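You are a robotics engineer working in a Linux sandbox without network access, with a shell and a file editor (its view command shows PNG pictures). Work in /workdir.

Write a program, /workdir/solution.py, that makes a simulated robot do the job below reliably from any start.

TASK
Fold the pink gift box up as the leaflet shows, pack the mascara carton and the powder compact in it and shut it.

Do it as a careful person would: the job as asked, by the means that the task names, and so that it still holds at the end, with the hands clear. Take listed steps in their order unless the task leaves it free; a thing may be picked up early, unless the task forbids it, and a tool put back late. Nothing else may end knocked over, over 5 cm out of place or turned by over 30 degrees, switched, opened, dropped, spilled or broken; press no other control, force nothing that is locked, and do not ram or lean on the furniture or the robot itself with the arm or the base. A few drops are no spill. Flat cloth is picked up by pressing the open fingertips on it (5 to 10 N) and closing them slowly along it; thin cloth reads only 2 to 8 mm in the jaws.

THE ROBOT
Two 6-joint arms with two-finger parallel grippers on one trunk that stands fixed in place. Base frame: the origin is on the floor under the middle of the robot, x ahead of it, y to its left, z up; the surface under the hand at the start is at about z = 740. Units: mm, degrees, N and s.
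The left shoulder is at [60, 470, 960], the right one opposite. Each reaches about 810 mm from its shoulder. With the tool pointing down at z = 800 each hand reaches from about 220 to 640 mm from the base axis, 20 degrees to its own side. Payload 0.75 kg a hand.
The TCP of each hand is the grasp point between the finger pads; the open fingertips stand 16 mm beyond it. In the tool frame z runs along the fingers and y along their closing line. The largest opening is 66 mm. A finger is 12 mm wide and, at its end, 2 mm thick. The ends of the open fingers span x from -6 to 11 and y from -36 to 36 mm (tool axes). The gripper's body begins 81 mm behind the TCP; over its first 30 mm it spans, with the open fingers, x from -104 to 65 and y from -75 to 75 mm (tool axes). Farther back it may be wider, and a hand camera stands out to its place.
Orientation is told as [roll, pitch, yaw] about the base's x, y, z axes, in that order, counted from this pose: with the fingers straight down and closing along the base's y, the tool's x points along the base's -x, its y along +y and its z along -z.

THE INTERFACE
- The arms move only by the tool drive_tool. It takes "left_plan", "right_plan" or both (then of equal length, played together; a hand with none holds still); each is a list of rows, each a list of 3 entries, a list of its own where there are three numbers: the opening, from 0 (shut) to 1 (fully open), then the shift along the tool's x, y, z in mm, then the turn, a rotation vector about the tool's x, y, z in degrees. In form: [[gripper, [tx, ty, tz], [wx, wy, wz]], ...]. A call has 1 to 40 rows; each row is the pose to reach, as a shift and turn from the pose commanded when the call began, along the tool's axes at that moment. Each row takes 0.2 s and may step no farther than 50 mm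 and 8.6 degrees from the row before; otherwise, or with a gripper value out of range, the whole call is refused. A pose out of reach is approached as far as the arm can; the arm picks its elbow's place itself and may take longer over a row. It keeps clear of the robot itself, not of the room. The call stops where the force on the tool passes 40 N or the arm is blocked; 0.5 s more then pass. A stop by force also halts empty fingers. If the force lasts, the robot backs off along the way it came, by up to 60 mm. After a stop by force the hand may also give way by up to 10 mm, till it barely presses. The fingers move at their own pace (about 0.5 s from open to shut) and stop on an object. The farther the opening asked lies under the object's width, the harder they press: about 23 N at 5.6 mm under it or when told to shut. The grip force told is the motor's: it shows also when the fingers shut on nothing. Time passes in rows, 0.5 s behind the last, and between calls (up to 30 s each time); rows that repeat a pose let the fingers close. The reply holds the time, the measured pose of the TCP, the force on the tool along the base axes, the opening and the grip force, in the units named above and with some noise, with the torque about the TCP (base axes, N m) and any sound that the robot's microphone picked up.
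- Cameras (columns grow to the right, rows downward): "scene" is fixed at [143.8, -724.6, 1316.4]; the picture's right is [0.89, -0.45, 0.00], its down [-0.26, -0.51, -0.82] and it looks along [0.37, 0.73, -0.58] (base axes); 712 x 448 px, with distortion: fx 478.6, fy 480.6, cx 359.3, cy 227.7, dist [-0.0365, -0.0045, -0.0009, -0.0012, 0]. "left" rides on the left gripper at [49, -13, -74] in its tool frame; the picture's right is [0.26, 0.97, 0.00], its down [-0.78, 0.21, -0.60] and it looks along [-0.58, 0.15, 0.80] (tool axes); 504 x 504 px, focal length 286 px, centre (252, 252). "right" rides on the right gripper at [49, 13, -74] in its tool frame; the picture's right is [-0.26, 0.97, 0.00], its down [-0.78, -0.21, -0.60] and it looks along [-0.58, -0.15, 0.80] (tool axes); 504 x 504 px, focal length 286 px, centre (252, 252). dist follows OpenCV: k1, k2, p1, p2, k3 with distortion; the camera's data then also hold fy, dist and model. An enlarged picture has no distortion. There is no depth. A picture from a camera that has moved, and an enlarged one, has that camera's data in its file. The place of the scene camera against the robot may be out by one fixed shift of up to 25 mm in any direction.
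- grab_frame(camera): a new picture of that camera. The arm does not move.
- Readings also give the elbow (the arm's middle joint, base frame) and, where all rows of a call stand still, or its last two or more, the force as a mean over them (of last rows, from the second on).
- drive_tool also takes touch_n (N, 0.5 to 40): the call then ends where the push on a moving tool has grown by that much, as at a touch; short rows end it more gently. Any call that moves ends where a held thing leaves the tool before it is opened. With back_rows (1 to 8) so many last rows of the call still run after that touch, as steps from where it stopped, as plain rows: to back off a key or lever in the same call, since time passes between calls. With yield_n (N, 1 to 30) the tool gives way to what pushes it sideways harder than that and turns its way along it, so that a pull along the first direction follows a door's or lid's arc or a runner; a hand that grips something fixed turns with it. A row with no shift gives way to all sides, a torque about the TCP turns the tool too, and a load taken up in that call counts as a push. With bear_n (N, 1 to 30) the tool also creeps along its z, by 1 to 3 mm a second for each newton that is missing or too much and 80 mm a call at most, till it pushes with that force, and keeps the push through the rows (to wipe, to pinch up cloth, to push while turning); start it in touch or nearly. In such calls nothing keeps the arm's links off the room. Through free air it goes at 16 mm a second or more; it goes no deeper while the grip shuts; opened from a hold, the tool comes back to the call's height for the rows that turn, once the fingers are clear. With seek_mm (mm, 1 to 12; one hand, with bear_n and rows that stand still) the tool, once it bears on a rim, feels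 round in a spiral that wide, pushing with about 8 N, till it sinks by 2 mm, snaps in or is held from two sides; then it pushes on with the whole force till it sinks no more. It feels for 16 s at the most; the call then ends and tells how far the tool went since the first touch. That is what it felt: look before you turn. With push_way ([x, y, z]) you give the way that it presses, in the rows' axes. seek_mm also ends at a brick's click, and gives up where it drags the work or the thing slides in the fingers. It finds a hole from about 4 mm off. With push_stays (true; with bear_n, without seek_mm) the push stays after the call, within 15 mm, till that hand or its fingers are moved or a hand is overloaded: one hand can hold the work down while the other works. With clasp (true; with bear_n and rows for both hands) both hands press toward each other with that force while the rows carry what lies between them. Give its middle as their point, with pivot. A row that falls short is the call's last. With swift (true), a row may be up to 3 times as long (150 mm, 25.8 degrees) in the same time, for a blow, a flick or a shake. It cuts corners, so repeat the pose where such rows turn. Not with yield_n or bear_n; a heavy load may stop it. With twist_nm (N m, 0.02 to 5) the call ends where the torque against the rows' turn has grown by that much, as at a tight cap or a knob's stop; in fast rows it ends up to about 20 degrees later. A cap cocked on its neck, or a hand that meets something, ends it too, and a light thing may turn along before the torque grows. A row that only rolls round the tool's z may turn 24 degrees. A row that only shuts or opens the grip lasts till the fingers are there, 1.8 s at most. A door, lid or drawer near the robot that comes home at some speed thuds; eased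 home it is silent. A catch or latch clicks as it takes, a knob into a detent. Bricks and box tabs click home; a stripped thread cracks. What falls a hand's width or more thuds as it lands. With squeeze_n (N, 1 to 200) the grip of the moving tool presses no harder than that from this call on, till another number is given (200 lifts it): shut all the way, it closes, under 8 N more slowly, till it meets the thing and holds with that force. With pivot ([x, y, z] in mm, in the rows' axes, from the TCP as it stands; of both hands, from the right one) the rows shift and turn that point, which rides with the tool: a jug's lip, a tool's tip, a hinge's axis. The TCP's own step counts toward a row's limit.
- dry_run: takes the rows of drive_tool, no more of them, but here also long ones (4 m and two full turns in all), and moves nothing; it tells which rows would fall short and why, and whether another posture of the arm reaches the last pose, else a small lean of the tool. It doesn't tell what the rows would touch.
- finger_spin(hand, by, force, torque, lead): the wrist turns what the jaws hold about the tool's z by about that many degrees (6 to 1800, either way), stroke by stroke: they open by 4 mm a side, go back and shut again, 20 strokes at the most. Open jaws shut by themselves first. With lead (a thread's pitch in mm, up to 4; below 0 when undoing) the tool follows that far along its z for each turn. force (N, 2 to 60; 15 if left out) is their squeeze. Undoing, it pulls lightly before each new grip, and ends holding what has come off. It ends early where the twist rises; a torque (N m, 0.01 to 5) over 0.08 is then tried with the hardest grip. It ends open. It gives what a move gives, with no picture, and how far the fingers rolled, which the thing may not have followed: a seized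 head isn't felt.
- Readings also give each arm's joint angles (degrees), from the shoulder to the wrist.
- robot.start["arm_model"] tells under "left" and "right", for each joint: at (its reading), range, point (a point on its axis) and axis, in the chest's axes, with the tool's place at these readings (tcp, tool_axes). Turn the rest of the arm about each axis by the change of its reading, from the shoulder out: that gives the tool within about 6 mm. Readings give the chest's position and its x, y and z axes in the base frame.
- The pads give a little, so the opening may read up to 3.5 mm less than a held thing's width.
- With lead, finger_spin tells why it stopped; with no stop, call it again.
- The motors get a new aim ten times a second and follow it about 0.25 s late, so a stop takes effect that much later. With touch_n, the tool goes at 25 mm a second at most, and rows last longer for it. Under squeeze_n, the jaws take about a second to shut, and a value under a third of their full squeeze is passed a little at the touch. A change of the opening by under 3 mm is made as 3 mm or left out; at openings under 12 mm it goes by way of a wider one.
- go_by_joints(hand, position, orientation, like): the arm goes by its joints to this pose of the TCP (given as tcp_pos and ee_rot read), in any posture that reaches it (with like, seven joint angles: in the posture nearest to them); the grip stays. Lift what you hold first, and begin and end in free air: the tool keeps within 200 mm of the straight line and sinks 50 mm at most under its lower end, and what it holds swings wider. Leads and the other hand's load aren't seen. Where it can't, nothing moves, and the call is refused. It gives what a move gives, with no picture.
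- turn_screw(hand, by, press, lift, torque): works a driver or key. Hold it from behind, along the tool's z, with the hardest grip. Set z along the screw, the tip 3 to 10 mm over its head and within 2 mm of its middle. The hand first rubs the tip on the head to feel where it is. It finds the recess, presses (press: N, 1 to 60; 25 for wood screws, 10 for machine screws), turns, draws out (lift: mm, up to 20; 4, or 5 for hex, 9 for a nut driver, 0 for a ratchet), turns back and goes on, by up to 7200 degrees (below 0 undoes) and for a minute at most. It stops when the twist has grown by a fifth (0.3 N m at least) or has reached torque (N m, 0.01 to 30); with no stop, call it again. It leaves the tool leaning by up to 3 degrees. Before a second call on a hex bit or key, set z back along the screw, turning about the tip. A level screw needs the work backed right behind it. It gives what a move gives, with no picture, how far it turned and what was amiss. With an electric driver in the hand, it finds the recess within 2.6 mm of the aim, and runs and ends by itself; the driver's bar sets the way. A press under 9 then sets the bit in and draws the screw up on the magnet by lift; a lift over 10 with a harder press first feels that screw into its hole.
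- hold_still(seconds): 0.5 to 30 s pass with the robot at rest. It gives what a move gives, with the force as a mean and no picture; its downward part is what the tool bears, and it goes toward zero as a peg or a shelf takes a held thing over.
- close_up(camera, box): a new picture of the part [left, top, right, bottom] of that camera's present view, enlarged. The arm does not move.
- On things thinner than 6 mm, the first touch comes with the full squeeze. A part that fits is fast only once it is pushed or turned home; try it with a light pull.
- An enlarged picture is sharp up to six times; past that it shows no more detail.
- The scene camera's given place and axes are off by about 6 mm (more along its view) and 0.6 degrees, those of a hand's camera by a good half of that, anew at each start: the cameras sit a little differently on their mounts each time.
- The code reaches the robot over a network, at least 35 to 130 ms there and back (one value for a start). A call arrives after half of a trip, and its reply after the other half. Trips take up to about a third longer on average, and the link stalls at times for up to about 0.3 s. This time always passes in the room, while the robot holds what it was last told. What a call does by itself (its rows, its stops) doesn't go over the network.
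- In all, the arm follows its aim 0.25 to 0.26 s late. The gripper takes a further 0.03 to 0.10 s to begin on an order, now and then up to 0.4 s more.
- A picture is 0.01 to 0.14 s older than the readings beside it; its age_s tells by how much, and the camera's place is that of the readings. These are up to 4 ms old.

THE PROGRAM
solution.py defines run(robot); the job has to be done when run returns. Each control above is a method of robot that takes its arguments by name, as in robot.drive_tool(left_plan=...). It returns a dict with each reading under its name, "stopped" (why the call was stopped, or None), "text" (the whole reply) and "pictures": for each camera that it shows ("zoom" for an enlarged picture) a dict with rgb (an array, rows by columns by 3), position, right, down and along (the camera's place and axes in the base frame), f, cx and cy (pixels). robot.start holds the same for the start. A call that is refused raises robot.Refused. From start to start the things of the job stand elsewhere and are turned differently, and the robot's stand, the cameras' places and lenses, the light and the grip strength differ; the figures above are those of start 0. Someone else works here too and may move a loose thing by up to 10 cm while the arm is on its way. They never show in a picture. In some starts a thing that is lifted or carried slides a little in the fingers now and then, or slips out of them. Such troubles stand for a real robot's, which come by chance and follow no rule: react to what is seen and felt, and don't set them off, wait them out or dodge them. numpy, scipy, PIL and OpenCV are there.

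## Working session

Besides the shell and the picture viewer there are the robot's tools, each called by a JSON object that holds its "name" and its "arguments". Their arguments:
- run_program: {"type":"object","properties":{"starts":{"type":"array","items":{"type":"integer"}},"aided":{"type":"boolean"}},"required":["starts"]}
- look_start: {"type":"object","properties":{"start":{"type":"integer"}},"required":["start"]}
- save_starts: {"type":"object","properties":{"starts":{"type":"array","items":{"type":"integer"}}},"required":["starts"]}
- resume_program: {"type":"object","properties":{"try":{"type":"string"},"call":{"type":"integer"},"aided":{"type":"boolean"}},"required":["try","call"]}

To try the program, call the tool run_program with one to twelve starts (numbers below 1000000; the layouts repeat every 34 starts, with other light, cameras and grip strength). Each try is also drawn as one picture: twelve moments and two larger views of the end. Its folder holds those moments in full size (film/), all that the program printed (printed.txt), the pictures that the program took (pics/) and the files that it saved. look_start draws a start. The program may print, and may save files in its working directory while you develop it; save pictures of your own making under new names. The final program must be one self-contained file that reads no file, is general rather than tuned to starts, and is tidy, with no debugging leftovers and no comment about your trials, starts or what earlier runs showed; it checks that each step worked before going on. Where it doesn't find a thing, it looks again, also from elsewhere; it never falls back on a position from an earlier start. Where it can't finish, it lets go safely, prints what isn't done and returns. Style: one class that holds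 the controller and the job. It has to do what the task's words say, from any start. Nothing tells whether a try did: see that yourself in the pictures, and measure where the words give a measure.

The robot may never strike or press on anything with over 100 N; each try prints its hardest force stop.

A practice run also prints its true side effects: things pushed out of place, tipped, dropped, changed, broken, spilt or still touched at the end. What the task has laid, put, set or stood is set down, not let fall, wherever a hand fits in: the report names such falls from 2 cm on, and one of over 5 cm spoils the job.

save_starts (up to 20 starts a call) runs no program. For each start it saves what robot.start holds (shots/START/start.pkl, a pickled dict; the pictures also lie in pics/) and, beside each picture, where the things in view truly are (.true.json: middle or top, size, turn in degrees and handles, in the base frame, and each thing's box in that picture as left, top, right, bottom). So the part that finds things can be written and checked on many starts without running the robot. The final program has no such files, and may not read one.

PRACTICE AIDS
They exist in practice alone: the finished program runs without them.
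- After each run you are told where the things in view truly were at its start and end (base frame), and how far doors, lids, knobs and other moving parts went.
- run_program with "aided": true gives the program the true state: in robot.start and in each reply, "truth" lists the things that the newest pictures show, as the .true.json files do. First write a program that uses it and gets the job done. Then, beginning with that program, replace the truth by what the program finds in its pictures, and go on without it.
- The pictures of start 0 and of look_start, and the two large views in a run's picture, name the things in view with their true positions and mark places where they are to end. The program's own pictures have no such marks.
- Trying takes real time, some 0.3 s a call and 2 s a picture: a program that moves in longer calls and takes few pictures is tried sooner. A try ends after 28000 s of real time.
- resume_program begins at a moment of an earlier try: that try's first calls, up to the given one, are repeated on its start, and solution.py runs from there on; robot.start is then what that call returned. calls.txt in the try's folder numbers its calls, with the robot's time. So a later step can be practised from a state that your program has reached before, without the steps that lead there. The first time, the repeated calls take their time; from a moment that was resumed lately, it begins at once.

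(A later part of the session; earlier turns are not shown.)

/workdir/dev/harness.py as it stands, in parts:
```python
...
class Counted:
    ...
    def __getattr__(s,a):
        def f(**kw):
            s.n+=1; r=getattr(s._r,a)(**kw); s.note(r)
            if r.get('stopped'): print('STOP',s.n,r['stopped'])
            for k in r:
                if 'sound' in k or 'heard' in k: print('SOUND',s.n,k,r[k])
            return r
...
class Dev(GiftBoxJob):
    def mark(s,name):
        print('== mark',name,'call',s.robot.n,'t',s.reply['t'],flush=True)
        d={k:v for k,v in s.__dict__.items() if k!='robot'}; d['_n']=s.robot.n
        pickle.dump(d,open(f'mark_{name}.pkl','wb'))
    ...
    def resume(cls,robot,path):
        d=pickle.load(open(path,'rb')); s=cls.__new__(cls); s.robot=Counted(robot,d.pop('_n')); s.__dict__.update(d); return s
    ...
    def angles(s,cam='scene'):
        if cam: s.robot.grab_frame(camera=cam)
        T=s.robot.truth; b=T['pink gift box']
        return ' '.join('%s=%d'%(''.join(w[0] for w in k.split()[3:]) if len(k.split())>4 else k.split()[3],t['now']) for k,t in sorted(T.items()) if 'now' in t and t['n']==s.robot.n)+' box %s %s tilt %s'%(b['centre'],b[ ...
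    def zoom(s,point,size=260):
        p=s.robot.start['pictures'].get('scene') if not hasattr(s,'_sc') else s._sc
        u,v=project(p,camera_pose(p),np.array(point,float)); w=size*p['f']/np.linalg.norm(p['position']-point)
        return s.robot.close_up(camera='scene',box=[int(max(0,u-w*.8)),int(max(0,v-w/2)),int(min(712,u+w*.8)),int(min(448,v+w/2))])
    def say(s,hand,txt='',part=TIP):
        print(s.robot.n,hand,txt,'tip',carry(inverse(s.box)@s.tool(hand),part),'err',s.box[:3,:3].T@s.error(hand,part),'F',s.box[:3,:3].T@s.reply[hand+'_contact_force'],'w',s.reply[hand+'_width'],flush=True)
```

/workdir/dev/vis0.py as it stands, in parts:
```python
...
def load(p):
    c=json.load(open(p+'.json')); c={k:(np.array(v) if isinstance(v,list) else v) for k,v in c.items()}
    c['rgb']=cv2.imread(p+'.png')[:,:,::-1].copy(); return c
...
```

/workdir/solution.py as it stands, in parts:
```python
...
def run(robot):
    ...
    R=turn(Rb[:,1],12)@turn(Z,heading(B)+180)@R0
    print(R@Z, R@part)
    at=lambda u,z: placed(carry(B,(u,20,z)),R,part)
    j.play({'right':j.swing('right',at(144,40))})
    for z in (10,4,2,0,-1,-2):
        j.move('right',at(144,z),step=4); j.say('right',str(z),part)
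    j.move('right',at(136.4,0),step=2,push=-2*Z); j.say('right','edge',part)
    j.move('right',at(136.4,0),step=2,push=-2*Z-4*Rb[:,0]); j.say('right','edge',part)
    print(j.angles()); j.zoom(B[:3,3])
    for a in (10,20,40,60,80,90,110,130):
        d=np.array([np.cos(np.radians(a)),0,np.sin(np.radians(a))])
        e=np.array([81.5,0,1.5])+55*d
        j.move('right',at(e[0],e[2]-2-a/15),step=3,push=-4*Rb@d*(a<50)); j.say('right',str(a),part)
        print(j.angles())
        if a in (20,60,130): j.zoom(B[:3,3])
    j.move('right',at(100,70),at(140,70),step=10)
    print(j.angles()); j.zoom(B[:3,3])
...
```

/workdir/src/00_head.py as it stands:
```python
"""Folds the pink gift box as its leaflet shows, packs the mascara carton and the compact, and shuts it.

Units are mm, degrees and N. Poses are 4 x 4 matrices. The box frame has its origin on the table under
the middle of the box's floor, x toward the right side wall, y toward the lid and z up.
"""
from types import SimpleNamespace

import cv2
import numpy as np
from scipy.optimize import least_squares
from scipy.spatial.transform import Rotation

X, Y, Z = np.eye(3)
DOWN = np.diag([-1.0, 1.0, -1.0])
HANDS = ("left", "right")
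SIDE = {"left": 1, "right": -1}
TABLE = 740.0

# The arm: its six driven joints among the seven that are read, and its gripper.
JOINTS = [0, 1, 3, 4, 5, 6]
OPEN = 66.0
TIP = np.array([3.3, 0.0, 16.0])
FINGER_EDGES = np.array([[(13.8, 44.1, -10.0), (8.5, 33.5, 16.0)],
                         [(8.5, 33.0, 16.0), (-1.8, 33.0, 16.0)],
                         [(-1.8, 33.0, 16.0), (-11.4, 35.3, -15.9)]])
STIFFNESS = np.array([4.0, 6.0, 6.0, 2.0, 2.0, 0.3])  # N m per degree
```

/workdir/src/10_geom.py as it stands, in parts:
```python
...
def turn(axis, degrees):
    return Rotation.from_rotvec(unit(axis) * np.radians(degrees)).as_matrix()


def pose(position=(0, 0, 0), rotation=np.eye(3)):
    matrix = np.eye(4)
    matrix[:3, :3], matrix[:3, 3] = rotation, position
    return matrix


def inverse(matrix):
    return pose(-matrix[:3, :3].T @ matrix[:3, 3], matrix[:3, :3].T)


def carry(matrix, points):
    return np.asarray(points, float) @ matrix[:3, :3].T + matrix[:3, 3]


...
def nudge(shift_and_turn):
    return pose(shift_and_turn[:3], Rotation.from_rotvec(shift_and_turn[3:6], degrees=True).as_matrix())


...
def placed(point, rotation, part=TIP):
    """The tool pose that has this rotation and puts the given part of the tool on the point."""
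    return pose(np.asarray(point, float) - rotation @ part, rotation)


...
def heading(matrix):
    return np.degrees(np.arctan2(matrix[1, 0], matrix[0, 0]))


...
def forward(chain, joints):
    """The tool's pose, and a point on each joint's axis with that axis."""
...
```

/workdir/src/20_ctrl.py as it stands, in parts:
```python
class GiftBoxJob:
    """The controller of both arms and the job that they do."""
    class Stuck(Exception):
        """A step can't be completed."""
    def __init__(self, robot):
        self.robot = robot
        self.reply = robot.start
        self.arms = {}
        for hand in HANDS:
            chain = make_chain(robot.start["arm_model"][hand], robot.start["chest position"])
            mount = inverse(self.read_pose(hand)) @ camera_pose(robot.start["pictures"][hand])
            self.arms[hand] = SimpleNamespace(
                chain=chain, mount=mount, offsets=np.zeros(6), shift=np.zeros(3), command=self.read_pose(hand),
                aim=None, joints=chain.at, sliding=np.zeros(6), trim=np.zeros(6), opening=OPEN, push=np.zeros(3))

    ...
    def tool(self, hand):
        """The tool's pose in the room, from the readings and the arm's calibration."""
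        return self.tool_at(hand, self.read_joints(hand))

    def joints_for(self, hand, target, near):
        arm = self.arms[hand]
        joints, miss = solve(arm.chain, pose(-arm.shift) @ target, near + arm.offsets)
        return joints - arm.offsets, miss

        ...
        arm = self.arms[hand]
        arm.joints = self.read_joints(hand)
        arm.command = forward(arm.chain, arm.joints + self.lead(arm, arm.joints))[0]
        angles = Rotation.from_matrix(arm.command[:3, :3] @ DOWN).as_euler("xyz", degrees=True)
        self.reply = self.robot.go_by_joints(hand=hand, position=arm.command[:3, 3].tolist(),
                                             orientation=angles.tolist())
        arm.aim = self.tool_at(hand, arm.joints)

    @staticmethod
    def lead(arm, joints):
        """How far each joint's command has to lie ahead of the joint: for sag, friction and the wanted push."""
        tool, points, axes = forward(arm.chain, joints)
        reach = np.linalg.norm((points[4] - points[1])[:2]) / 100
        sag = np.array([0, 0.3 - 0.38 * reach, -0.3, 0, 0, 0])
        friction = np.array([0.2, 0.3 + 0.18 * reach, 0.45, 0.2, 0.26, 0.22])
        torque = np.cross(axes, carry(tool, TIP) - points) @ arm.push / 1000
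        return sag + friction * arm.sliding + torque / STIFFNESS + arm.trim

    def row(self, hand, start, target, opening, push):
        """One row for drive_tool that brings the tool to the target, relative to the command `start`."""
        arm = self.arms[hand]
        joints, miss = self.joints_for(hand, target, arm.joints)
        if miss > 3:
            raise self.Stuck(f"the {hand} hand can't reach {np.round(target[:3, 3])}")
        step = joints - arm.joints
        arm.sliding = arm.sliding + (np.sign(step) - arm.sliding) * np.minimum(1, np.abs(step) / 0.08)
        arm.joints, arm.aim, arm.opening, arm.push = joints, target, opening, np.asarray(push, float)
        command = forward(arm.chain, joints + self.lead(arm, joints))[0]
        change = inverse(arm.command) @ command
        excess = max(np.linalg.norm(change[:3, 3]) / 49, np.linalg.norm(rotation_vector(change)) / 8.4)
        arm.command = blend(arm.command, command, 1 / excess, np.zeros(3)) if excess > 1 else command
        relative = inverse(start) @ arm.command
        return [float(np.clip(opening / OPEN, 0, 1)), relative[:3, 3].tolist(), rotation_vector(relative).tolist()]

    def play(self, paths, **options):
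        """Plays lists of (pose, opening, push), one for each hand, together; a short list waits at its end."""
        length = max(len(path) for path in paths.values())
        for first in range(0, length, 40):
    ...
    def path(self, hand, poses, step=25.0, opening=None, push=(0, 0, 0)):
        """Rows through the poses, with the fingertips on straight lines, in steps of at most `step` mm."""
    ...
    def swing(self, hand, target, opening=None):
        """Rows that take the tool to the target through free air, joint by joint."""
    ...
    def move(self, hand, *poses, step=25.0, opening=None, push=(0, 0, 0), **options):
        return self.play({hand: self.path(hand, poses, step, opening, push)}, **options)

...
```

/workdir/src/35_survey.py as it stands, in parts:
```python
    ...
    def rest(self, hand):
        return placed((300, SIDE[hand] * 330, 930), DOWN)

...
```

```bash
cd /workdir; head -20 runs/008_start31/printed.txt; sed -n 24,50p runs/008_start31/calls.txt | cut -c1-600; ls runs/008_start31/pics
```

```text
27 left 12 tip [-18.9 -55.2  13.6] err [ 1.1 -0.2 -1.4] F [ 1.1 -2.   3.5] w 65.9
28 left 6 tip [-18.6 -55.4   7. ] err [ 1.4 -0.4 -2. ] F [ 4.5 -5.   3.6] w 65.9
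29 left 3 tip [-19.2 -54.8   4.8] err [ 0.8  0.2 -1.2] F [ 3.7 -6.   3.6] w 65.9
30 left 1 tip [-20.3 -52.7   4.9] err [-0.3  2.3  0.9] F [ 2.7 -4.   3.9] w 65.9
31 left 0 tip [-20.3 -52.7   4.9] err [-0.3  2.3  1.9] F [ 3.8 -3.   3.9] w 65.9
32 left -1 tip [-20.3 -52.7   4.9] err [-0.3  2.3  2.9] F [ 3.2 -5.3  5.8] w 65.9
33 left -2 tip [-20.4 -52.6   4.6] err [-0.4  2.4  3.6] F [ 5.3 -6.2  6.6] w 65.9
34 left -4 tip [-20.9 -52.    4.8] err [-0.9  3.   5.8] F [ 6.5 -8.5  8.8] w 65.9
35 left -6 tip [-21.2 -51.5   4.7] err [-1.2  3.5  7.7] F [ 5.8 -6.5 10. ] w 65.9
36 left push tip [-18.9 -54.9   4.4] err [1.1 0.1 1.4] F [-6.6  6.9  1.1] w 65.9
[ 0.2  0.  -1. ] [-28.9  -3.9 -22.5]
38 right 10 tip [144.5  20.9   9.4] err [ 0.5  0.9 -0.6] F [-0.9 -0.6  2.1] w 65.9
39 right 4 tip [144.6  20.1   7.7] err [0.6 0.1 3.7] F [-0.6 -1.4  3.5] w 65.9
40 right 2 tip [144.6  20.1   7.7] err [0.6 0.1 5.7] F [-0.7 -1.   2.5] w 65.9
41 right 0 tip [144.6  20.1   7.7] err [0.6 0.1 7.7] F [-0.7 -1.2  2.8] w 65.9
42 right -1 tip [144.6  20.1   7.7] err [0.6 0.1 8.7] F [-1.1 -1.   2.4] w 65.9
43 right -2 tip [144.6  20.1   7.7] err [0.6 0.1 9.7] F [-1.4 -0.2  2.5] w 65.9
44 right edge tip [136.5  22.2   8. ] err [0.1 2.2 8. ] F [3.2 7.8 1.9] w 65.9
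45 right edge tip [132.5  22.9   8.8] err [-3.9  2.9  8.8] F [3.3 7.1 2. ] w 65.9
bw=0 fw=0 iw=0 lbe=0 lfe=0 ls=0 lid=0 rbe=0 rfe=0 rlw=0 rs=0 wt=0 box [385.0, -5.0, 742.0] -179.0 tilt 0
24 37.6 s grab_frame
25 41.5 s drive_tool
26 45.7 s drive_tool
27 47.7 s drive_tool
28 48.6 s drive_tool
29 49.4 s drive_tool
30 50.1 s drive_tool
31 50.9 s drive_tool
32 51.6 s drive_tool
33 52.4 s drive_tool
34 53.1 s drive_tool
35 53.9 s drive_tool
36 54.8 s drive_tool
37 58.7 s drive_tool
38 60.8 s drive_tool
39 61.8 s drive_tool
40 62.5 s drive_tool
41 63.3 s drive_tool
42 64.0 s drive_tool
43 64.8 s drive_tool
44 66.1 s drive_tool
45 66.9 s drive_tool
46 66.9 s grab_frame
47 67.0 s close_up
48 68.2 s drive_tool
49 68.2 s grab_frame
50 69.4 s drive_tool
057_scene.json
057_scene.png
058_zoom.json
058_zoom.png
060_scene.json
060_scene.png
062_scene.json
062_scene.png
063_zoom.json
063_zoom.png
065_scene.json
065_scene.png
067_scene.json
067_scene.png
068_zoom.json
068_zoom.png
070_scene.json
070_scene.png
072_scene.json
072_scene.png
074_scene.json
074_scene.png
076_scene.json
076_scene.png
077_zoom.json
077_zoom.png
079_scene.json
079_scene.png
080_zoom.json
080_zoom.png
083_scene.json
083_scene.png
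```

View /workdir/runs/008_start31/film.png

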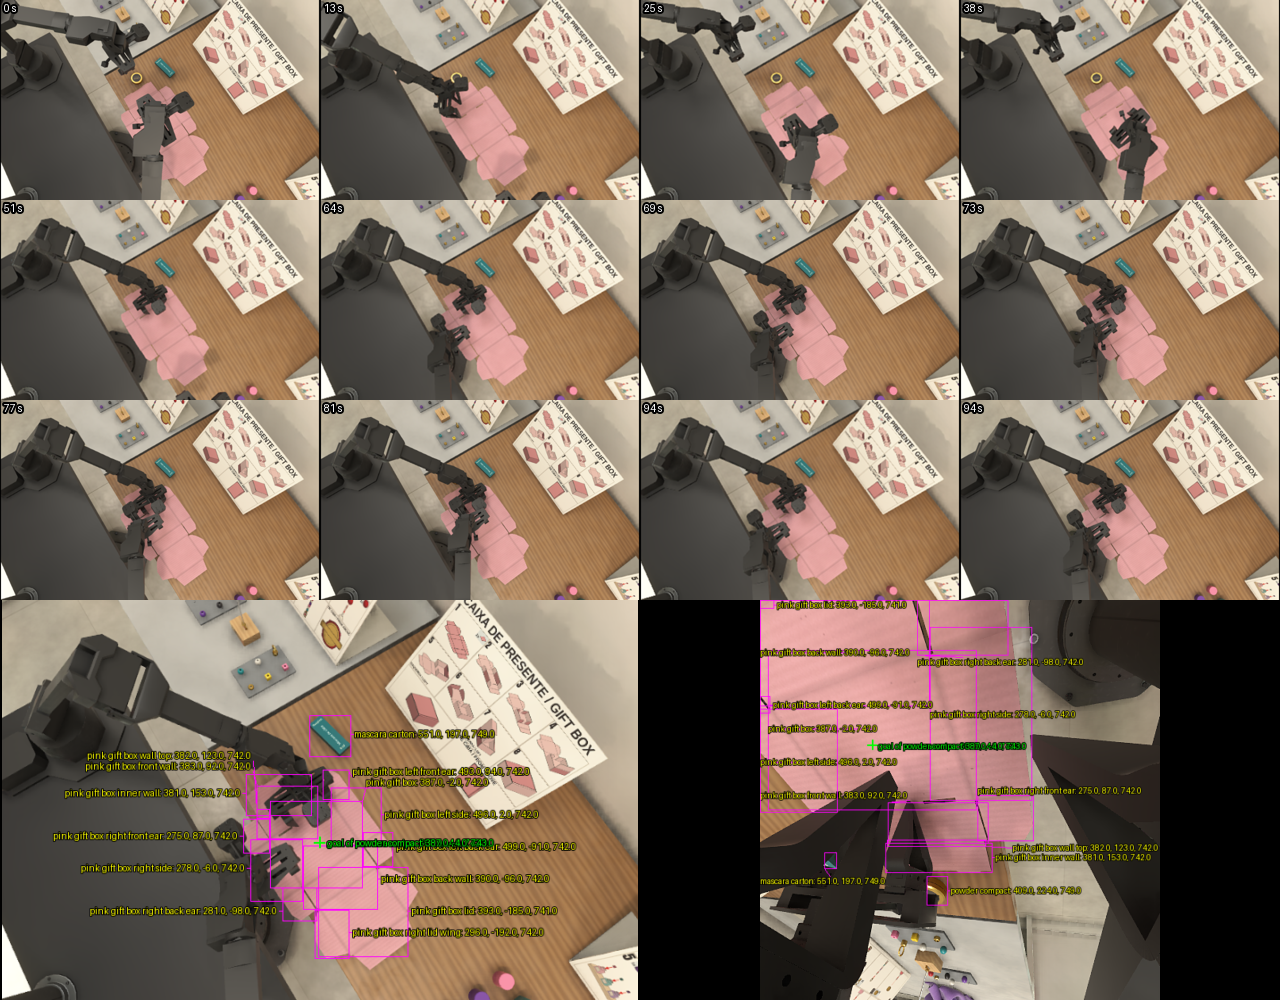

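```bash
cd /workdir; python3 - <<'E'
s=open('dev/harness.py').read()
s=s.replace('''            if r.get('stopped')''','''            open('text.txt','a').write(f"#{s.n} {a} {r.get('text')}\\n")
            if r.get('stopped')''')
open('dev/harness.py','w').write(s)
s=open('solution.py').read()
s=s[:s.index("    print(j.angles()); j.zoom(B[:3,3])")]+"    print(j.reply['text']); print(j.reply.keys())\n"
open('solution.py','w').write(s)
E
```

```text
(no output)
```

{"name": "resume_program", "arguments": {"try": "007_start31", "call": 25, "aided": true}}

```text
start 31: the program ran to its end; ended at 67 s after 20 calls; force stops 0; side effects: giftbox is still touched; picture: runs/009_start31/film.png
truly, at the start (base frame, mm): pink gift box middle [386.0, -6.0, 741.0], turned -179.0 degrees; mascara carton middle [551.0, 197.0, 749.0], turned 11.0 degrees; pink gift box inside top [386.0, -8.0, 743.0], turned -179.0 degrees; powder compact middle [409.0, 224.0, 749.0], turned 161.0 degrees; pink gift box inner wall middle [383.0, 149.0, 741.0], turned to -0.0 degrees (shut 90.0, open 0.0); pink gift box wall top middle [383.0, 119.0, 741.0], turned to -0.0 degrees (shut 90.0, open 0.0); pink gift box front wall middle [384.0, 88.0, 741.0], turned to -0.0 degrees (shut 90.0, open 0.0); pink gift box back wall middle [388.0, -100.0, 741.0], turned to -0.0 degrees (shut 90.0, open 0.0); pink gift box right side middle [277.0, -8.0, 741.0], turned to -0.0 degrees (shut 90.0, open 0.0); pink gift box right back ear middle [279.0, -101.0, 741.0], turned to 0.0 degrees (shut 90.0, open 0.0); pink gift box right front ear middle [275.0, 84.0, 741.0], turned to -0.0 degrees (shut 90.0, open 0.0); pink gift box left front ear middle [493.0, 89.0, 741.0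], turned to -0.0 degrees (shut 90.0, open 0.0); pink gift box lid middle [390.0, -189.0, 741.0], turned to -0.0 degrees (shut 90.0, open 0.0); pink gift box left side middle [495.0, -4.0, 741.0], turned to -0.0 degrees (shut 90.0, open 0.0); pink gift box left back ear middle [497.0, -96.0, 741.0], turned to 0.0 degrees (shut 90.0, open 0.0); pink gift box right lid wing middle [292.0, -194.0, 741.0], turned to 0.0 degrees (shut 90.0, open 0.0)
truly, at the end (base frame, mm): pink gift box middle [385.0, -7.0, 742.0], turned -179.0 degrees; mascara carton middle [551.0, 197.0, 749.0], turned 11.0 degrees; pink gift box inside top [385.0, -9.0, 743.0], turned -179.0 degrees; powder compact middle [409.0, 224.0, 749.0], turned 161.0 degrees; pink gift box right side middle [276.0, -10.0, 742.0], turned to 0.0 degrees (shut 90.0, open 0.0); pink gift box front wall middle [383.0, 87.0, 742.0], turned to 0.0 degrees (shut 90.0, open 0.0); pink gift box wall top middle [382.0, 118.0, 742.0], turned to -0.0 degrees (shut 90.0, open 0.0); pink gift box right back ear middle [278.0, -102.0, 742.0], turned to 0.0 degrees (shut 90.0, open 0.0); pink gift box left front ear middle [492.0, 88.0, 742.0], turned to 0.0 degrees (shut 90.0, open 0.0); pink gift box inner wall middle [381.0, 149.0, 742.0], turned to -0.0 degrees (shut 90.0, open 0.0); pink gift box left side middle [494.0, -4.0, 742.0], turned to 0.0 degrees (shut 90.0, open 0.0); pink gift box right front ear middle [274.0, 83.0, 742.0], turned to 0.0 degrees (shut 90.0, open 0.0); pink gift box back wall middle [387.0, -101.0, 742.0], turned to -0.0 degrees (shut 90.0, open 0.0); pink gift box right lid wing middle [292.0, -195.0, 742.0], turned to 0.0 degrees (shut 90.0, open 0.0); pink gift box left back ear middle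 [496.0, -97.0, 742.0], turned to -0.0 degrees (shut 90.0, open 0.0); pink gift box lid middle [390.0, -190.0, 741.0], turned to 0.0 degrees (shut 90.0, open 0.0)
truly, parts that move: pink gift box inner wall turns from 90 (shut) to 0 (open) degrees: -0 at the start, -0 to -0 on the way, -0 at the end; pink gift box wall top turns from 90 (shut) to 0 (open) degrees: -0 at the start, -0 to -0 on the way, -0 at the end; pink gift box front wall turns from 90 (shut) to 0 (open) degrees: -0 at the start, -0 to -0 on the way, 0 at the end; pink gift box back wall turns from 90 (shut) to 0 (open) degrees: -0 at the start, -0 to -0 on the way, -0 at the end; pink gift box right side turns from 90 (shut) to 0 (open) degrees: -0 at the start, -0 to -0 on the way, 0 at the end; pink gift box right back ear turns from 90 (shut) to 0 (open) degrees: 0 at the start, 0 to 0 on the way, 0 at the end; pink gift box right front ear turns from 90 (shut) to 0 (open) degrees: -0 at the start, -0 to -0 on the way, 0 at the end; pink gift box left front ear turns from 90 (shut) to 0 (open) degrees: -0 at the start, -0 to -0 on the way, 0 at the end
4.6 -5.4  3.9] w 65.9
29 left 3 tip [-19.1 -54.6   4.7] err [ 0.9  0.4 -1.3] F [ 3.8 -5.8  3.4] w 65.9
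30 left 1 tip [-19.5 -53.9   4.7] err [0.5 1.1 0.7] F [ 4.6 -5.9  4.9] w 65.9
31 left 0 tip [-19.8 -53.5   4.6] err [0.2 1.5 1.6] F [ 7.1 -7.1  5.2] w 65.9
32 left -1 tip [-20.3 -52.9   4.5] err [-0.3  2.1  2.5] F [ 6.1 -6.5  6. ] w 65.9
33 left -2 tip [-20.3 -52.8   4.4] err [-0.3  2.2  3.4] F [ 5.4 -7.3  6.5] w 65.9
34 left -4 tip [-21.  -51.9   4.6] err [-1.   3.1  5.6] F [ 4.5 -7.6 10.6] w 65.9
35 left -6 tip [-22.8 -50.1   4.9] err [-2.8  4.9  7.9] F [ 2.2 -3.5  7.8] w 65.9
36 left push tip [-18.6 -53.7   4.9] err [1.4 1.3 1.9] F [-6.7  5.7  2.5] w 65.5
[ 0.2  0.  -1. ] [-28.9  -3.9 -22.5]
38 right 10 tip [144.5  21.1   8.8] err [ 0.5  1.1 -1.2] F [-0.6  0.4  2. ] w 65.9
39 right 4 tip [144.4  21.    7. ] err [0.4 1.  3. ] F [-0.5  0.7  2.6] w 65.9
40 right 2 tip [144.4  21.    7. ] err [0.4 1.  5. ] F [-0.4  0.6  2.7] w 65.9
41 right 0 tip [144.4  21.    7. ] err [0.4 1.  7. ] F [-0.2  1.   3. ] w 65.9
42 right -1 tip [144.4  21.    7. ] err [0.4 1.  8. ] F [0.6 0.9 3. ] w 65.9
43 right -2 tip [144.4  21.    7. ] err [0.4 1.  9. ] F [0.  0.4 2.1] w 65.9
44 right edge tip [136.8  21.9   8.1] err [0.4 1.9 8.1] F [3.9 7.6 1.9] w 65.9
45 right edge tip [132.7  23.    8.7] err [-3.7  3.   8.7] F [3.4 8.3 1.1] w 65.9
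t: 66.5
left_tcp_pos: [403.4, 52.3, 762.1]
left_ee_rot: [1.5, -25.8, -91.3]
left_contact_force: [6.2, -6.2, 1.8]
left_torque: [-0.08, 0.05, 0.09]
left_width: 65.9
left_gripper_force: 0.0
left_joint angles: [44.2, 43.0, 0.0, 88.0, 32.4, 34.1, -71.5]
left_elbow: [237.9, 297.0, 1139.1]
right_tcp_pos: [282.4, -24.6, 772.7]
right_ee_rot: [-12.8, 0.7, 93.3]
right_contact_force: [-3.2, -8.4, 1.1]
right_torque: [0.18, 0.02, 0.01]
right_width: 65.9
right_gripper_force: 0.0
right_joint angles: [68.2, 40.6, 0.0, 86.6, -15.8, 49.0, -15.1]
right_elbow: [148.9, -247.2, 1149.0]
right joints allow a turn about the tool's z of: [190.0, -160.0]
chest position: [-0.1, 0.1, 959.9]
chest axes: [[1.0, 0.0, 0.0], [0.0, 1.0, 0.0], [0.0, 0.0, 1.0]]
dict_keys(['stopped', 'text', 't', 'left_tcp_pos', 'left_ee_rot', 'left_contact_force', 'left_torque', 'left_width', 'left_gripper_force', 'left_joint angles', 'left_elbow', 'right_tcp_pos', 'right_ee_rot', 'right_contact_force', 'right_torque', 'right_width', 'right_gripper_force', 'right_joint angles', 'right_elbow', "right joints allow a turn about the tool's z of", 'chest position', 'chest axes', 'truth', 'pictures'])
```

```bash
cd /workdir; grep -A14 -E '^#(39|40) ' runs/009_start31/text.txt | cut -c1-500
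```

```text
#39 drive_tool t: 61.5
left_tcp_pos: [403.4, 52.3, 762.2]
left_ee_rot: [1.5, -25.8, -91.3]
left_contact_force: [7.6, -6.0, 0.6]
left_torque: [-0.09, 0.06, 0.15]
left_width: 65.9
left_gripper_force: 0.1
left_joint angles: [44.2, 43.0, 0.0, 88.0, 32.4, 34.1, -71.5]
left_elbow: [237.9, 297.0, 1139.1]
right_tcp_pos: [270.4, -22.8, 771.3]
right_ee_rot: [-13.2, 0.6, 93.4]
right_contact_force: [0.5, -0.7, 2.6]
right_torque: [-0.17, 0.06, -0.06]
right_width: 65.9
right_gripper_force: 0.0
--
#40 drive_tool t: 62.2
left_tcp_pos: [403.4, 52.3, 762.2]
left_ee_rot: [1.5, -25.8, -91.3]
left_contact_force: [6.3, -6.3, 1.4]
left_torque: [-0.08, 0.05, 0.14]
left_width: 65.9
left_gripper_force: 0.0
left_joint angles: [44.2, 43.0, 0.0, 88.0, 32.4, 34.1, -71.5]
left_elbow: [237.9, 297.0, 1139.1]
right_tcp_pos: [270.4, -22.8, 771.3]
right_ee_rot: [-13.2, 0.6, 93.4]
right_contact_force: [0.4, -0.6, 2.7]
right_torque: [-0.2, 0.08, -0.07]
right_width: 65.9
right_gripper_force: 0.1
```

```bash
cd /workdir; cat > dev/t4.py <<'E'
import sys; sys.path.insert(0,'/workdir/dev')
from harness import *
np.set_printoptions(precision=2)
st=pickle.load(open('/workdir/shots/31/start.pkl','rb'))
class R: start=st
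j=GiftBoxJob(R)
L=[]
for p in sys.argv[1:]:
    f=open(p,'rb')
    while 1:
        try: L.append(pickle.load(f))
        except EOFError: break
L=[r for r in L if r['h']=='left' or r['n']<39]
A=[];T=[]
for r in L:
    a=j.arms[r['h']]; tool,p,ax=forward(a.chain,r['qm'])
    tau=-(np.cross(ax,tool[:3,3]-p)@r['F']/1000+ax@r['T'])
    reach=np.linalg.norm((p[4]-p[1])[:2])/100
    lag=r['qc']-r['qm']-np.array([0, 0.3 - 0.38 * reach, -0.3, 0, 0, 0])
    print(r['n'],r['h'],lag,tau); A.append(lag);T.append(tau)
A=np.array(A);T=np.array(T)
for k in range(6): print(k,np.polyfit(A[:,k],T[:,k],1),np.corrcoef(A[:,k],T[:,k])[0,1])
E
python3 dev/t4.py runs/008_start31/lag.pkl runs/009_start31/lag.pkl
```

```text
26 left [ 0.27  1.26 -0.68 -0.16 -0.08  0.17] [-0.46  0.07 -2.03  0.19 -1.4   0.03]
27 left [ 0.1   1.14 -0.13  0.07  0.11  0.19] [ 0.14  1.31  0.05  0.01 -0.4   0.02]
28 left [ 0.08  0.96 -0.07  0.51 -0.36 -0.31] [-0.36  0.46 -1.64  0.21 -1.24  0.07]
29 left [ 0.11  0.91  0.13  0.64 -0.7  -0.47] [ 0.35  0.4  -1.71  0.33 -1.15  0.04]
30 left [ 0.09  1.09 -0.04 -0.09 -0.18  0.25] [ 0.05  0.97 -0.84  0.16 -0.85  0.05]
31 left [ 0.09  1.22 -0.07 -0.   -0.28  0.15] [-0.74  0.99 -0.84 -0.05 -0.99  0.02]
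32 left [ 0.09  1.33 -0.11  0.07 -0.37  0.05] [ 0.3   1.71 -0.79  0.12 -1.    0.01]
33 left [ 0.09  1.41 -0.09  0.16 -0.46 -0.05] [-0.33  1.64 -1.45  0.13 -1.53  0.04]
34 left [ 0.15  1.6  -0.07 -0.01 -0.63  0.06] [-0.09  2.31 -1.77  0.14 -1.88  0.02]
35 left [ 0.13  1.81 -0.09  0.04 -0.68 -0.06] [-0.46  3.28 -0.75 -0.06 -1.63  0.  ]
36 left [-0.02 -0.02  0.94  0.36  0.23 -1.38] [ 0.57  2.51  3.94 -0.56  1.76 -0.12]
37 right [ 0.13  1.31 -0.63  0.1  -0.17 -0.58] [ 0.5  -0.07 -2.24 -0.14 -1.56 -0.04]
38 right [ 0.14  1.14  0.33 -0.1  -0.3   0.13] [ 0.34  0.98  0.65  0.14 -0.05 -0.01]
26 left [ 0.27  1.26 -0.68 -0.16 -0.08  0.17] [-0.46  0.07 -2.03  0.19 -1.4   0.03]
27 left [ 0.08  1.07 -0.23  0.14 -0.05  0.09] [-0.15  0.69 -1.23  0.12 -1.03  0.02]
28 left [ 0.05  0.91  0.04  0.56 -0.4  -0.39] [-0.19  0.61 -1.63  0.2  -1.18  0.02]
29 left [ 0.09  0.87  0.19  0.62 -0.75 -0.39] [ 0.25  0.33 -1.72  0.32 -1.14  0.04]
30 left [ 0.05  1.1   0.09  0.73 -0.68 -0.59] [-0.1   0.93 -1.61  0.22 -1.35  0.04]
31 left [ 0.06  1.16  0.14  0.66 -0.77 -0.55] [-0.71  0.7  -2.36  0.18 -1.75  0.03]
32 left [ 0.09  1.18  0.27  0.61 -0.89 -0.54] [-0.47  1.32 -1.75  0.11 -1.54  0.01]
33 left [ 0.08  1.29  0.26  0.7  -0.98 -0.65] [ 0.02  1.54 -1.68  0.22 -1.49  0.04]
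34 left [ 0.09  1.46  0.33  0.63 -1.07 -0.68] [ 0.39  3.62 -0.55  0.05 -1.5   0.02]
35 left [ 0.05  1.65  0.32  0.43 -0.58 -0.72] [ 0.07  3.08  0.41 -0.12 -0.8   0.  ]
36 left [ 0.05 -0.02  0.84 -0.66  0.34 -0.01] [ 1.05  3.12  4.07 -0.61  1.71 -0.16]
37 right [ 0.29  1.43 -0.69 -0.13 -0.33 -0.25] [ 0.64 -0.56 -2.76 -0.12 -1.86 -0.03]
38 right [ 0.09  1.06  0.34  0.1  -0.36 -0.23] [ 0.41  0.77  0.26  0.08 -0.22 -0.02]
0 [-0.76  0.1 ] -0.11937303430637448
1 [-0.01  1.28] -0.005186056834203196
2 [ 3.11 -0.93] 0.7571654633884997
3 [ 0.29 -0.01] 0.4595042617584991
4 [ 1.67 -0.31] 0.6565003167123724
5 [0.03 0.01] 0.2326697184655849
```

```bash
cd /workdir; python3 - <<'E'
s=open('src/20_ctrl.py').read()
old=s[s.index("    @staticmethod\n    def lead("):s.index("        change = inverse(arm.command) @ command")]
s=s.replace(old,'''    @staticmethod
    def lead(arm, joints):
        """How far each joint's command has to lie ahead of the joint, for its sag and its friction."""
        points = forward(arm.chain, joints)[1]
        reach = np.linalg.norm((points[4] - points[1])[:2]) / 100
        sag = np.array([0, 0.3 - 0.38 * reach, -0.3, 0, 0, 0])
        friction = np.array([0.2, 0.3 + 0.18 * reach, 0.45, 0.2, 0.26, 0.22])
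        return sag + friction * arm.sliding + arm.trim

    def row(self, hand, start, target, opening, push):
        """One row for drive_tool that brings the tool to the target, relative to the command `start`."""
        arm = self.arms[hand]
        joints, miss = self.joints_for(hand, target, arm.joints)
        if miss > 3:
            raise self.Stuck(f"the {hand} hand can't reach {np.round(target[:3, 3])}")
        tool, points, axes = forward(arm.chain, joints)
        strain = np.cross(axes, carry(tool, TIP) - points) @ push / 1000 / STIFFNESS
        step = joints + strain - arm.joints - arm.strain
        arm.sliding = arm.sliding + (np.sign(step) - arm.sliding) * np.minimum(1, np.abs(step) / 0.08)
        arm.joints, arm.strain, arm.aim, arm.opening, arm.push = joints, strain, target, opening, push
        command = forward(arm.chain, joints + strain + self.lead(arm, joints))[0]
''')
s=s.replace("trim=np.zeros(6), opening","trim=np.zeros(6), strain=np.zeros(6), opening")
open('src/20_ctrl.py','w').write(s)
E
cat > solution.py <<'E'
import sys; sys.path.insert(0,'/workdir/dev')
from harness import *
def run(robot):
    j=Dev.resume(robot,'/workdir/runs/007_start31/mark_cal.pkl')
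    for h in HANDS: j.arms[h].strain=np.zeros(6)
    B=j.box; Rb=B[:3,:3]
    rng=np.random.default_rng(1)
    for k in range(30):
        if k%10==0:
            C={h:placed((rng.uniform(300,450),SIDE[h]*170,830),turn(X,-SIDE[h]*rng.uniform(0,30))@turn(Z,rng.uniform(-90,90))@DOWN) for h in HANDS}
            j.play({h:j.path(h,[C[h]]) for h in HANDS})
        st=4
        P={h:j.path(h,[pose(rng.normal(0,2.5*st**.7,3))@C[h]@nudge(np.r_[0,0,0,rng.normal(0,st**.5,3)])],step=st) for h in HANDS}
        P={h:P[h]+P[h][-1:]*4 for h in P}
        j.play(P)
    j.play({h:j.swing(h,j.rest(h)) for h in HANDS})
    R=turn(X,-25)@turn(Z,-90)@DOWN
    p=carry(B,(-20,-55,4.5))
    j.play({'left':j.swing('left',placed(p+40*Z,R))})
    j.move('left',placed(p,R),step=4); j.say('left')
    for f in (2,5,8,12,16,20,12,5,0):
        P=j.path('left',[placed(p,R)],push=-f*Z); j.play({'left':P*5}); j.say('left',str(f))
    j.move('left',placed(p+20*Z,R),step=4); j.say('left')
    j.move('left',placed(p+10*Z,R),step=4); j.say('left')
    j.play({'left':j.swing('left',j.rest('left'))})
    part=TIP+(0,-33,0)
    R=turn(Rb[:,1],12)@turn(Z,heading(B)+180)@turn(Z,90)@DOWN
    at=lambda u,z: placed(carry(B,(u,20,z)),R,part)
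    j.play({'right':j.swing('right',at(144,40))})
    a=copy.deepcopy(j.arms['right']); st=a.command
    rows=[j.row('right',st,*r) for r in j.path('right',[at(144,-10)],step=5)]
    r=j.robot.dry_run(right_plan=rows); print(r)
E
```

```text
(no output)
```

{"name": "resume_program", "arguments": {"try": "007_start31", "call": 25}}

```text
start 31: the program ran to its end; ended at 149 s after 50 calls; force stops 0; side effects: none; picture: runs/010_start31/film.png
truly, at the start (base frame, mm): pink gift box middle [386.0, -6.0, 741.0], turned -179.0 degrees; mascara carton middle [551.0, 197.0, 749.0], turned 11.0 degrees; pink gift box inside top [386.0, -8.0, 743.0], turned -179.0 degrees; powder compact middle [409.0, 224.0, 749.0], turned 161.0 degrees; pink gift box inner wall middle [383.0, 149.0, 741.0], turned to -0.0 degrees (shut 90.0, open 0.0); pink gift box wall top middle [383.0, 119.0, 741.0], turned to -0.0 degrees (shut 90.0, open 0.0); pink gift box front wall middle [384.0, 88.0, 741.0], turned to -0.0 degrees (shut 90.0, open 0.0); pink gift box back wall middle [388.0, -100.0, 741.0], turned to -0.0 degrees (shut 90.0, open 0.0); pink gift box right side middle [277.0, -8.0, 741.0], turned to -0.0 degrees (shut 90.0, open 0.0); pink gift box right back ear middle [279.0, -101.0, 741.0], turned to 0.0 degrees (shut 90.0, open 0.0); pink gift box right front ear middle [275.0, 84.0, 741.0], turned to -0.0 degrees (shut 90.0, open 0.0); pink gift box left front ear middle [493.0, 89.0, 741.0], turned to -0.0 degrees (shut 90.0, open 0.0); pink gift box lid middle [390.0, -189.0, 741.0], turned to -0.0 degrees (shut 90.0, open 0.0); pink gift box left side middle [495.0, -4.0, 741.0], turned to -0.0 degrees (shut 90.0, open 0.0); pink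 gift box left back ear middle [497.0, -96.0, 741.0], turned to 0.0 degrees (shut 90.0, open 0.0); pink gift box right lid wing middle [292.0, -194.0, 741.0], turned to 0.0 degrees (shut 90.0, open 0.0)
truly, at the end (base frame, mm): pink gift box middle [386.0, -6.0, 742.0], turned -179.0 degrees; mascara carton middle [551.0, 197.0, 749.0], turned 11.0 degrees; pink gift box inside top [386.0, -8.0, 743.0], turned -179.0 degrees; powder compact middle [409.0, 224.0, 749.0], turned 161.0 degrees; pink gift box right back ear middle [279.0, -101.0, 742.0], turned to -0.0 degrees (shut 90.0, open 0.0); pink gift box right side middle [277.0, -8.0, 742.0], turned to -0.0 degrees (shut 90.0, open 0.0); pink gift box right lid wing middle [292.0, -194.0, 742.0], turned to 0.0 degrees (shut 90.0, open 0.0); pink gift box right front ear middle [275.0, 84.0, 742.0], turned to 0.0 degrees (shut 90.0, open 0.0); pink gift box back wall middle [388.0, -100.0, 742.0], turned to -0.0 degrees (shut 90.0, open 0.0); pink gift box lid middle [390.0, -189.0, 742.0], turned to 0.0 degrees (shut 90.0, open 0.0); pink gift box front wall middle [384.0, 88.0, 742.0], turned to 0.0 degrees (shut 90.0, open 0.0); pink gift box wall top middle [383.0, 119.0, 742.0], turned to -0.0 degrees (shut 90.0, open 0.0); gold flat bead middle [456.0, 410.0, 750.0], turned -90.0 degrees; pink gift box inner wall middle [383.0, 150.0, 742.0], turned to -0.0 degrees (shut 90.0, open 0.0); pink gift box left back ear middle [497.0, -96.0, 742.0], turned to -0.0 degrees (shut 90.0, open 0.0); pink gift box left side middle [495.0, -4.0, 742.0], turned to 0.0 degrees (shut 90.0, open 0.0)
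truly, parts that move: pink gift box inner wall turns from 90 (shut) to 0 (open) degrees: -0 at the start, -0 to -0 on the way, -0 at the end; pink gift box wall top turns from 90 (shut) to 0 (open) degrees: -0 at the start, -0 to -0 on the way, -0 at the end; pink gift box front wall turns from 90 (shut) to 0 (open) degrees: -0 at the start, -0 to -0 on the way, 0 at the end; pink gift box back wall turns from 90 (shut) to 0 (open) degrees: -0 at the start, -0 to -0 on the way, -0 at the end; pink gift box right side turns from 90 (shut) to 0 (open) degrees: -0 at the start, -0 to -0 on the way, -0 at the end; pink gift box right back ear turns from 90 (shut) to 0 (open) degrees: 0 at the start, 0 to 0 on the way, -0 at the end; pink gift box right front ear turns from 90 (shut) to 0 (open) degrees: -0 at the start, -0 to -0 on the way, 0 at the end; pink gift box left front ear turns from 90 (shut) to 0 (open) degrees: -0 at the start, -0 to -0 on the way, 0 at the end
61 left  tip [-17.9 -54.3   5.1] err [2.1 0.7 0.6] F [ 4.6 -5.5  3.3] w 65.9
62 left 2 tip [-18.3 -54.8   4.4] err [ 1.7  0.2 -0.1] F [ 0.7 -0.1  6.4] w 65.9
63 left 5 tip [-18.3 -54.7   4.4] err [ 1.7  0.3 -0.1] F [-0.7  0.2  6.9] w 65.9
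64 left 8 tip [-18.1 -54.6   4.4] err [ 1.9  0.4 -0.1] F [-4.3  4.9  8.1] w 65.5
65 left 12 tip [-18.  -54.8   4.2] err [ 2.   0.2 -0.3] F [-0.2  1.2 10.2] w 65.5
66 left 16 tip [-18.  -55.1   4. ] err [ 2.  -0.1 -0.5] F [-3.   2.3 13.6] w 65.5
67 left 20 tip [-17.9 -55.2   4. ] err [ 2.1 -0.2 -0.5] F [-4.5  4.  15.5] w 65.5
68 left 12 tip [-18.2 -55.    4.5] err [ 1.8  0.  -0. ] F [-1.   0.4  3.7] w 65.9
69 left 5 tip [-19.4 -53.3   5.9] err [0.6 1.7 1.4] F [ 1.3 -2.2 -2.8] w 65.9
70 left 0 tip [-20.3 -53.1   6.2] err [-0.3  1.9  1.7] F [-0.3 -0.6 -3.9] w 65.9
71 left  tip [-18.7 -56.3  23.7] err [ 1.3 -1.3 -0.8] F [-2.1  2.4 -4.7] w 65.9
72 left  tip [-17.3 -55.9  13.8] err [ 2.7 -0.9 -0.7] F [ 4.1 -4.3  3.9] w 65.9
{'stopped': None, 'text': "right hand would fall short: row 1, 2, 3, 4, 5, 6, 7, 8, 9, 10 (row 1: the arm would meet the robot's body; short by 10.0 mm and 1.0 degrees; no clear posture reaches the last pose from here; it does with the tool turned by [-18.0, 24.0, -4.0] degrees about the base axes)", 'right hand would fall short': "row 1, 2, 3, 4, 5, 6, 7, 8, 9, 10 (row 1: the arm would meet the robot's body; short by 10.0 mm and 1.0 degrees; no clear posture reaches the last pose from here; it does with the tool turned by [-18.0, 24.0, -4.0] degrees about the base axes)", 'pictures': {}}
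```

```bash
cd /workdir; cat > dev/t4.py <<'E'
import sys; sys.path.insert(0,'/workdir/dev')
from harness import *
np.set_printoptions(precision=2)
st=pickle.load(open('/workdir/shots/31/start.pkl','rb'))
class R: start=st
j=GiftBoxJob(R)
L=[]
for p in sys.argv[1:]:
    f=open(p,'rb')
    while 1:
        try: L.append(pickle.load(f))
        except EOFError: break
A=[];T=[];G=[];H=[]
for r in L:
    a=j.arms[r['h']]; tool,p,ax=forward(a.chain,r['qm'])
    tau=-(np.cross(ax,tool[:3,3]-p)@r['F']/1000+ax@r['T'])
    reach=np.linalg.norm((p[4]-p[1])[:2])/100
    lag=r['qc']-r['qm']
    if r['n']>58: print(r['n'],r['h'],lag,tau,r['sl'])
    A.append(lag);T.append(tau);G.append(reach);H.append(r['h']=='left')
A=np.array(A);T=np.array(T);G=np.array(G);H=np.array(H)
for h in (0,1):
  m=H==h
  for k in range(6):
    M=np.c_[A[m,k],np.ones(m.sum()),G[m]]; c=np.linalg.lstsq(M,T[m,k],rcond=None)[0]
    M2=np.c_[T[m,k],np.ones(m.sum()),G[m]]; c2=np.linalg.lstsq(M2,A[m,k],rcond=None)[0]
    print(k,c,np.std(T[m,k]-M@c).round(2),np.std(T[m,k]).round(2),'inv',(1/c2[0]).round(2),np.std(A[m,k]-M2@c2).round(2))
E
python3 dev/t4.py runs/010_start31/lag.pkl
```

```text
59 left [-0.04 -1.71  0.15 -0.18  0.35  0.38] [0.08 0.01 2.15 0.11 1.56 0.02] [-1. -1.  1. -1.  1.  1.]
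59 right [-0.5  -1.65  0.12 -0.07  0.48 -0.03] [-0.37  0.33  2.36 -0.24  1.51 -0.  ] [-1. -1.  1. -1.  1.  1.]
60 left [ 0.23 -0.29 -0.86 -0.13 -0.17  0.18] [-0.4  -0.09 -2.01  0.23 -1.36  0.05] [ 1.  1. -1.  1. -1. -1.]
61 left [ 0.1  -0.26 -0.67 -0.14 -0.53  0.27] [-0.21  0.2  -1.9   0.24 -1.29  0.04] [ 0.99  1.   -0.65  1.   -1.   -1.  ]
62 left [ 0.03 -0.09  0.1   0.06 -0.02 -0.88] [-0.15  3.21  1.52 -0.5  -0.04 -0.19] [ 0.99  1.    1.   -0.17 -0.14 -0.98]
63 left [ 0.04  0.16  0.3  -0.17  0.16 -0.78] [ 0.34  3.71  2.11 -0.52  0.25 -0.2 ] [ 0.99  1.    1.   -0.9   0.6  -0.95]
64 left [ 0.01  0.45  0.41 -0.26  0.32 -0.6 ] [ 0.18  5.34  4.49 -0.78  1.06 -0.14] [ 0.99  1.    1.   -0.99  0.86 -0.93]
65 left [ 0.05  0.78  0.62 -0.44  0.32 -0.49] [-0.25  5.59  3.23 -0.7   0.36 -0.13] [ 0.99  1.    1.   -1.    0.98 -0.89]
66 left [ 0.08  1.13  0.79 -0.54  0.41 -1.06] [ 0.69  7.91  5.19 -1.09  0.99 -0.32] [ 0.99  1.    1.   -1.    1.   -0.86]
67 left [ 0.14  1.47  0.97 -0.91  0.41 -0.94] [ 0.75  9.39  6.61 -1.2   1.46 -0.27] [ 0.99  1.    1.   -1.    1.   -0.82]
68 left [ 0.11 -1.5  -0.33 -0.24 -0.18 -0.43] [ 0.22  1.86  1.12 -0.27 -0.04 -0.1 ] [ 0.99 -1.   -1.    1.   -1.   -0.83]
69 left [ 0.06 -2.12 -0.4  -0.07 -0.23 -0.03] [ 0.31 -1.87 -1.62  0.26 -0.31 -0.04] [ 0.99 -1.   -1.    1.   -1.   -0.83]
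70 left [ 0.04 -2.59 -0.49  0.41 -0.3  -0.29] [ 0.25 -2.29 -1.36  0.23 -0.29  0.  ] [ 0.99 -1.   -1.    1.   -1.   -0.84]
71 left [ 0.08 -2.65 -0.03  0.6  -0.08 -0.5 ] [ 0.14 -1.82 -0.08  0.07  0.54  0.  ] [ 0.99 -1.    0.62 -1.    1.    1.  ]
72 left [ 0.08 -0.3  -0.34  0.44 -0.67 -0.37] [-0.38  0.8  -1.25  0.09 -1.1   0.01] [ 0.99  1.    0.24  1.   -1.   -1.  ]
73 left [-0.26 -1.55 -0.02 -0.18  0.35  0.36] [-0.13 -0.08  1.74 -0.13  1.32  0.  ] [-1. -1.  1. -1.  1.  1.]
74 right [ 5.19  5.33 -5.14 -1.58 -1.72 -4.86] [ 0.69 -0.38 -2.49 -0.11 -1.65 -0.08] [ 1.  1. -1. -1. -1. -1.]
0 [ 0.2   0.54 -0.13] 0.39 0.43 inv 1.17 0.81
1 [ 0.09  1.21 -0.37] 0.69 0.71 inv 2.82 1.37
2 [ 1.27  5.26 -1.23] 1.84 2.32 inv 4.76 0.75
3 [ 0.03 -0.37  0.1 ] 0.12 0.13 inv 3.88 0.37
4 [-0.3   4.28 -1.08] 1.22 1.32 inv -29.42 0.41
5 [ 0.02 -0.03  0.01] 0.02 0.03 inv 0.07 0.74
0 [ 0.15 -0.49  0.11] 0.37 0.38 inv 33.95 0.16
1 [ 1.18 -3.64  1.28] 1.61 2.29 inv 3.23 0.83
2 [ 4.34  1.48 -0.08] 0.72 2.25 inv 4.84 0.16
3 [ 0.3   0.72 -0.2 ] 0.29 0.33 inv 2.45 0.34
4 [-0.65  2.11 -0.52] 1.0 1.04 inv -19.82 0.28
5 [ 0.06  0.25 -0.06] 0.07 0.09 inv 0.59 0.37
```

```bash
cd /workdir; sed -i 's/^STIFFNESS = .*/STIFFNESS = np.array([3.0, 4.2, 4.6, 1.2, 3.0, 0.3])  # N m per degree/' src/00_head.py
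cat > solution.py <<'E'
import sys; sys.path.insert(0,'/workdir/dev')
from harness import *
def run(robot):
    j=Dev.resume(robot,'/workdir/runs/007_start31/mark_cal.pkl')
    for h in HANDS: j.arms[h].strain=np.zeros(6)
    B=j.box; Rb=B[:3,:3]
    # left holds
    R=turn(X,-25)@turn(Z,-90)@DOWN
    p=carry(B,(0,-75,4.5))
    j.play({'left':j.swing('left',placed(p+40*Z,R))})
    j.move('left',placed(p+8*Z,R),step=10); j.move('left',placed(p,R),step=3)
    j.move('left',placed(p,R),push=-6*Z); j.say('left','push')
    T0=j.tool('left')
    j.move('left',placed(p+30*X,R),push=-6*Z+2*X,step=4); j.say('left','drag')
    j.move('left',placed(p+30*X,R),push=-10*Z); j.say('left','push')
    print(j.angles(), j.tool('left')[:3,3]-T0[:3,3])
    j.box=B=pose(j.tool('left')[:3,3]-T0[:3,3])@B; B[2,3]=740
    # right lifts the right side
    part=TIP+(0,33,0)
    R=turn(Rb[:,1],8)@turn(X,0)@turn(Z,heading(B)+180)@turn(Z,90)@DOWN
    at=lambda u,z: placed(carry(B,(u,30,z)),R,part)
    j.play({'right':j.swing('right',at(144,40))})
    for z in (10,4,0):
        j.move('right',at(144,z),step=4); j.say('right',str(z),part)
    j.move('right',at(136.4,0),step=2); j.say('right','edge',part)
    j.move('right',at(136.4,0),step=2,push=-4*Rb[:,0]); j.say('right','edge',part)
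    print(j.angles()); j.zoom(B[:3,3]); j.mark('edge')
    for a in (10,20,40,60,80,90,110,130):
        d=np.array([np.cos(np.radians(a)),0,np.sin(np.radians(a))])
        e=np.array([81.5,0,1.5])+55*d
        j.move('right',at(e[0],e[2]-2-a/15),step=3,push=-4*Rb@d*(a<50)); j.say('right',str(a),part)
        print(j.angles())
        if a in (20,60,130): j.zoom(B[:3,3])
    j.move('right',at(100,70),at(140,70),step=10)
    print(j.angles()); j.zoom(B[:3,3])
    j.robot.hold_still(seconds=10); print(j.angles())
    j.mark('a')
E
```

```text
(no output)
```

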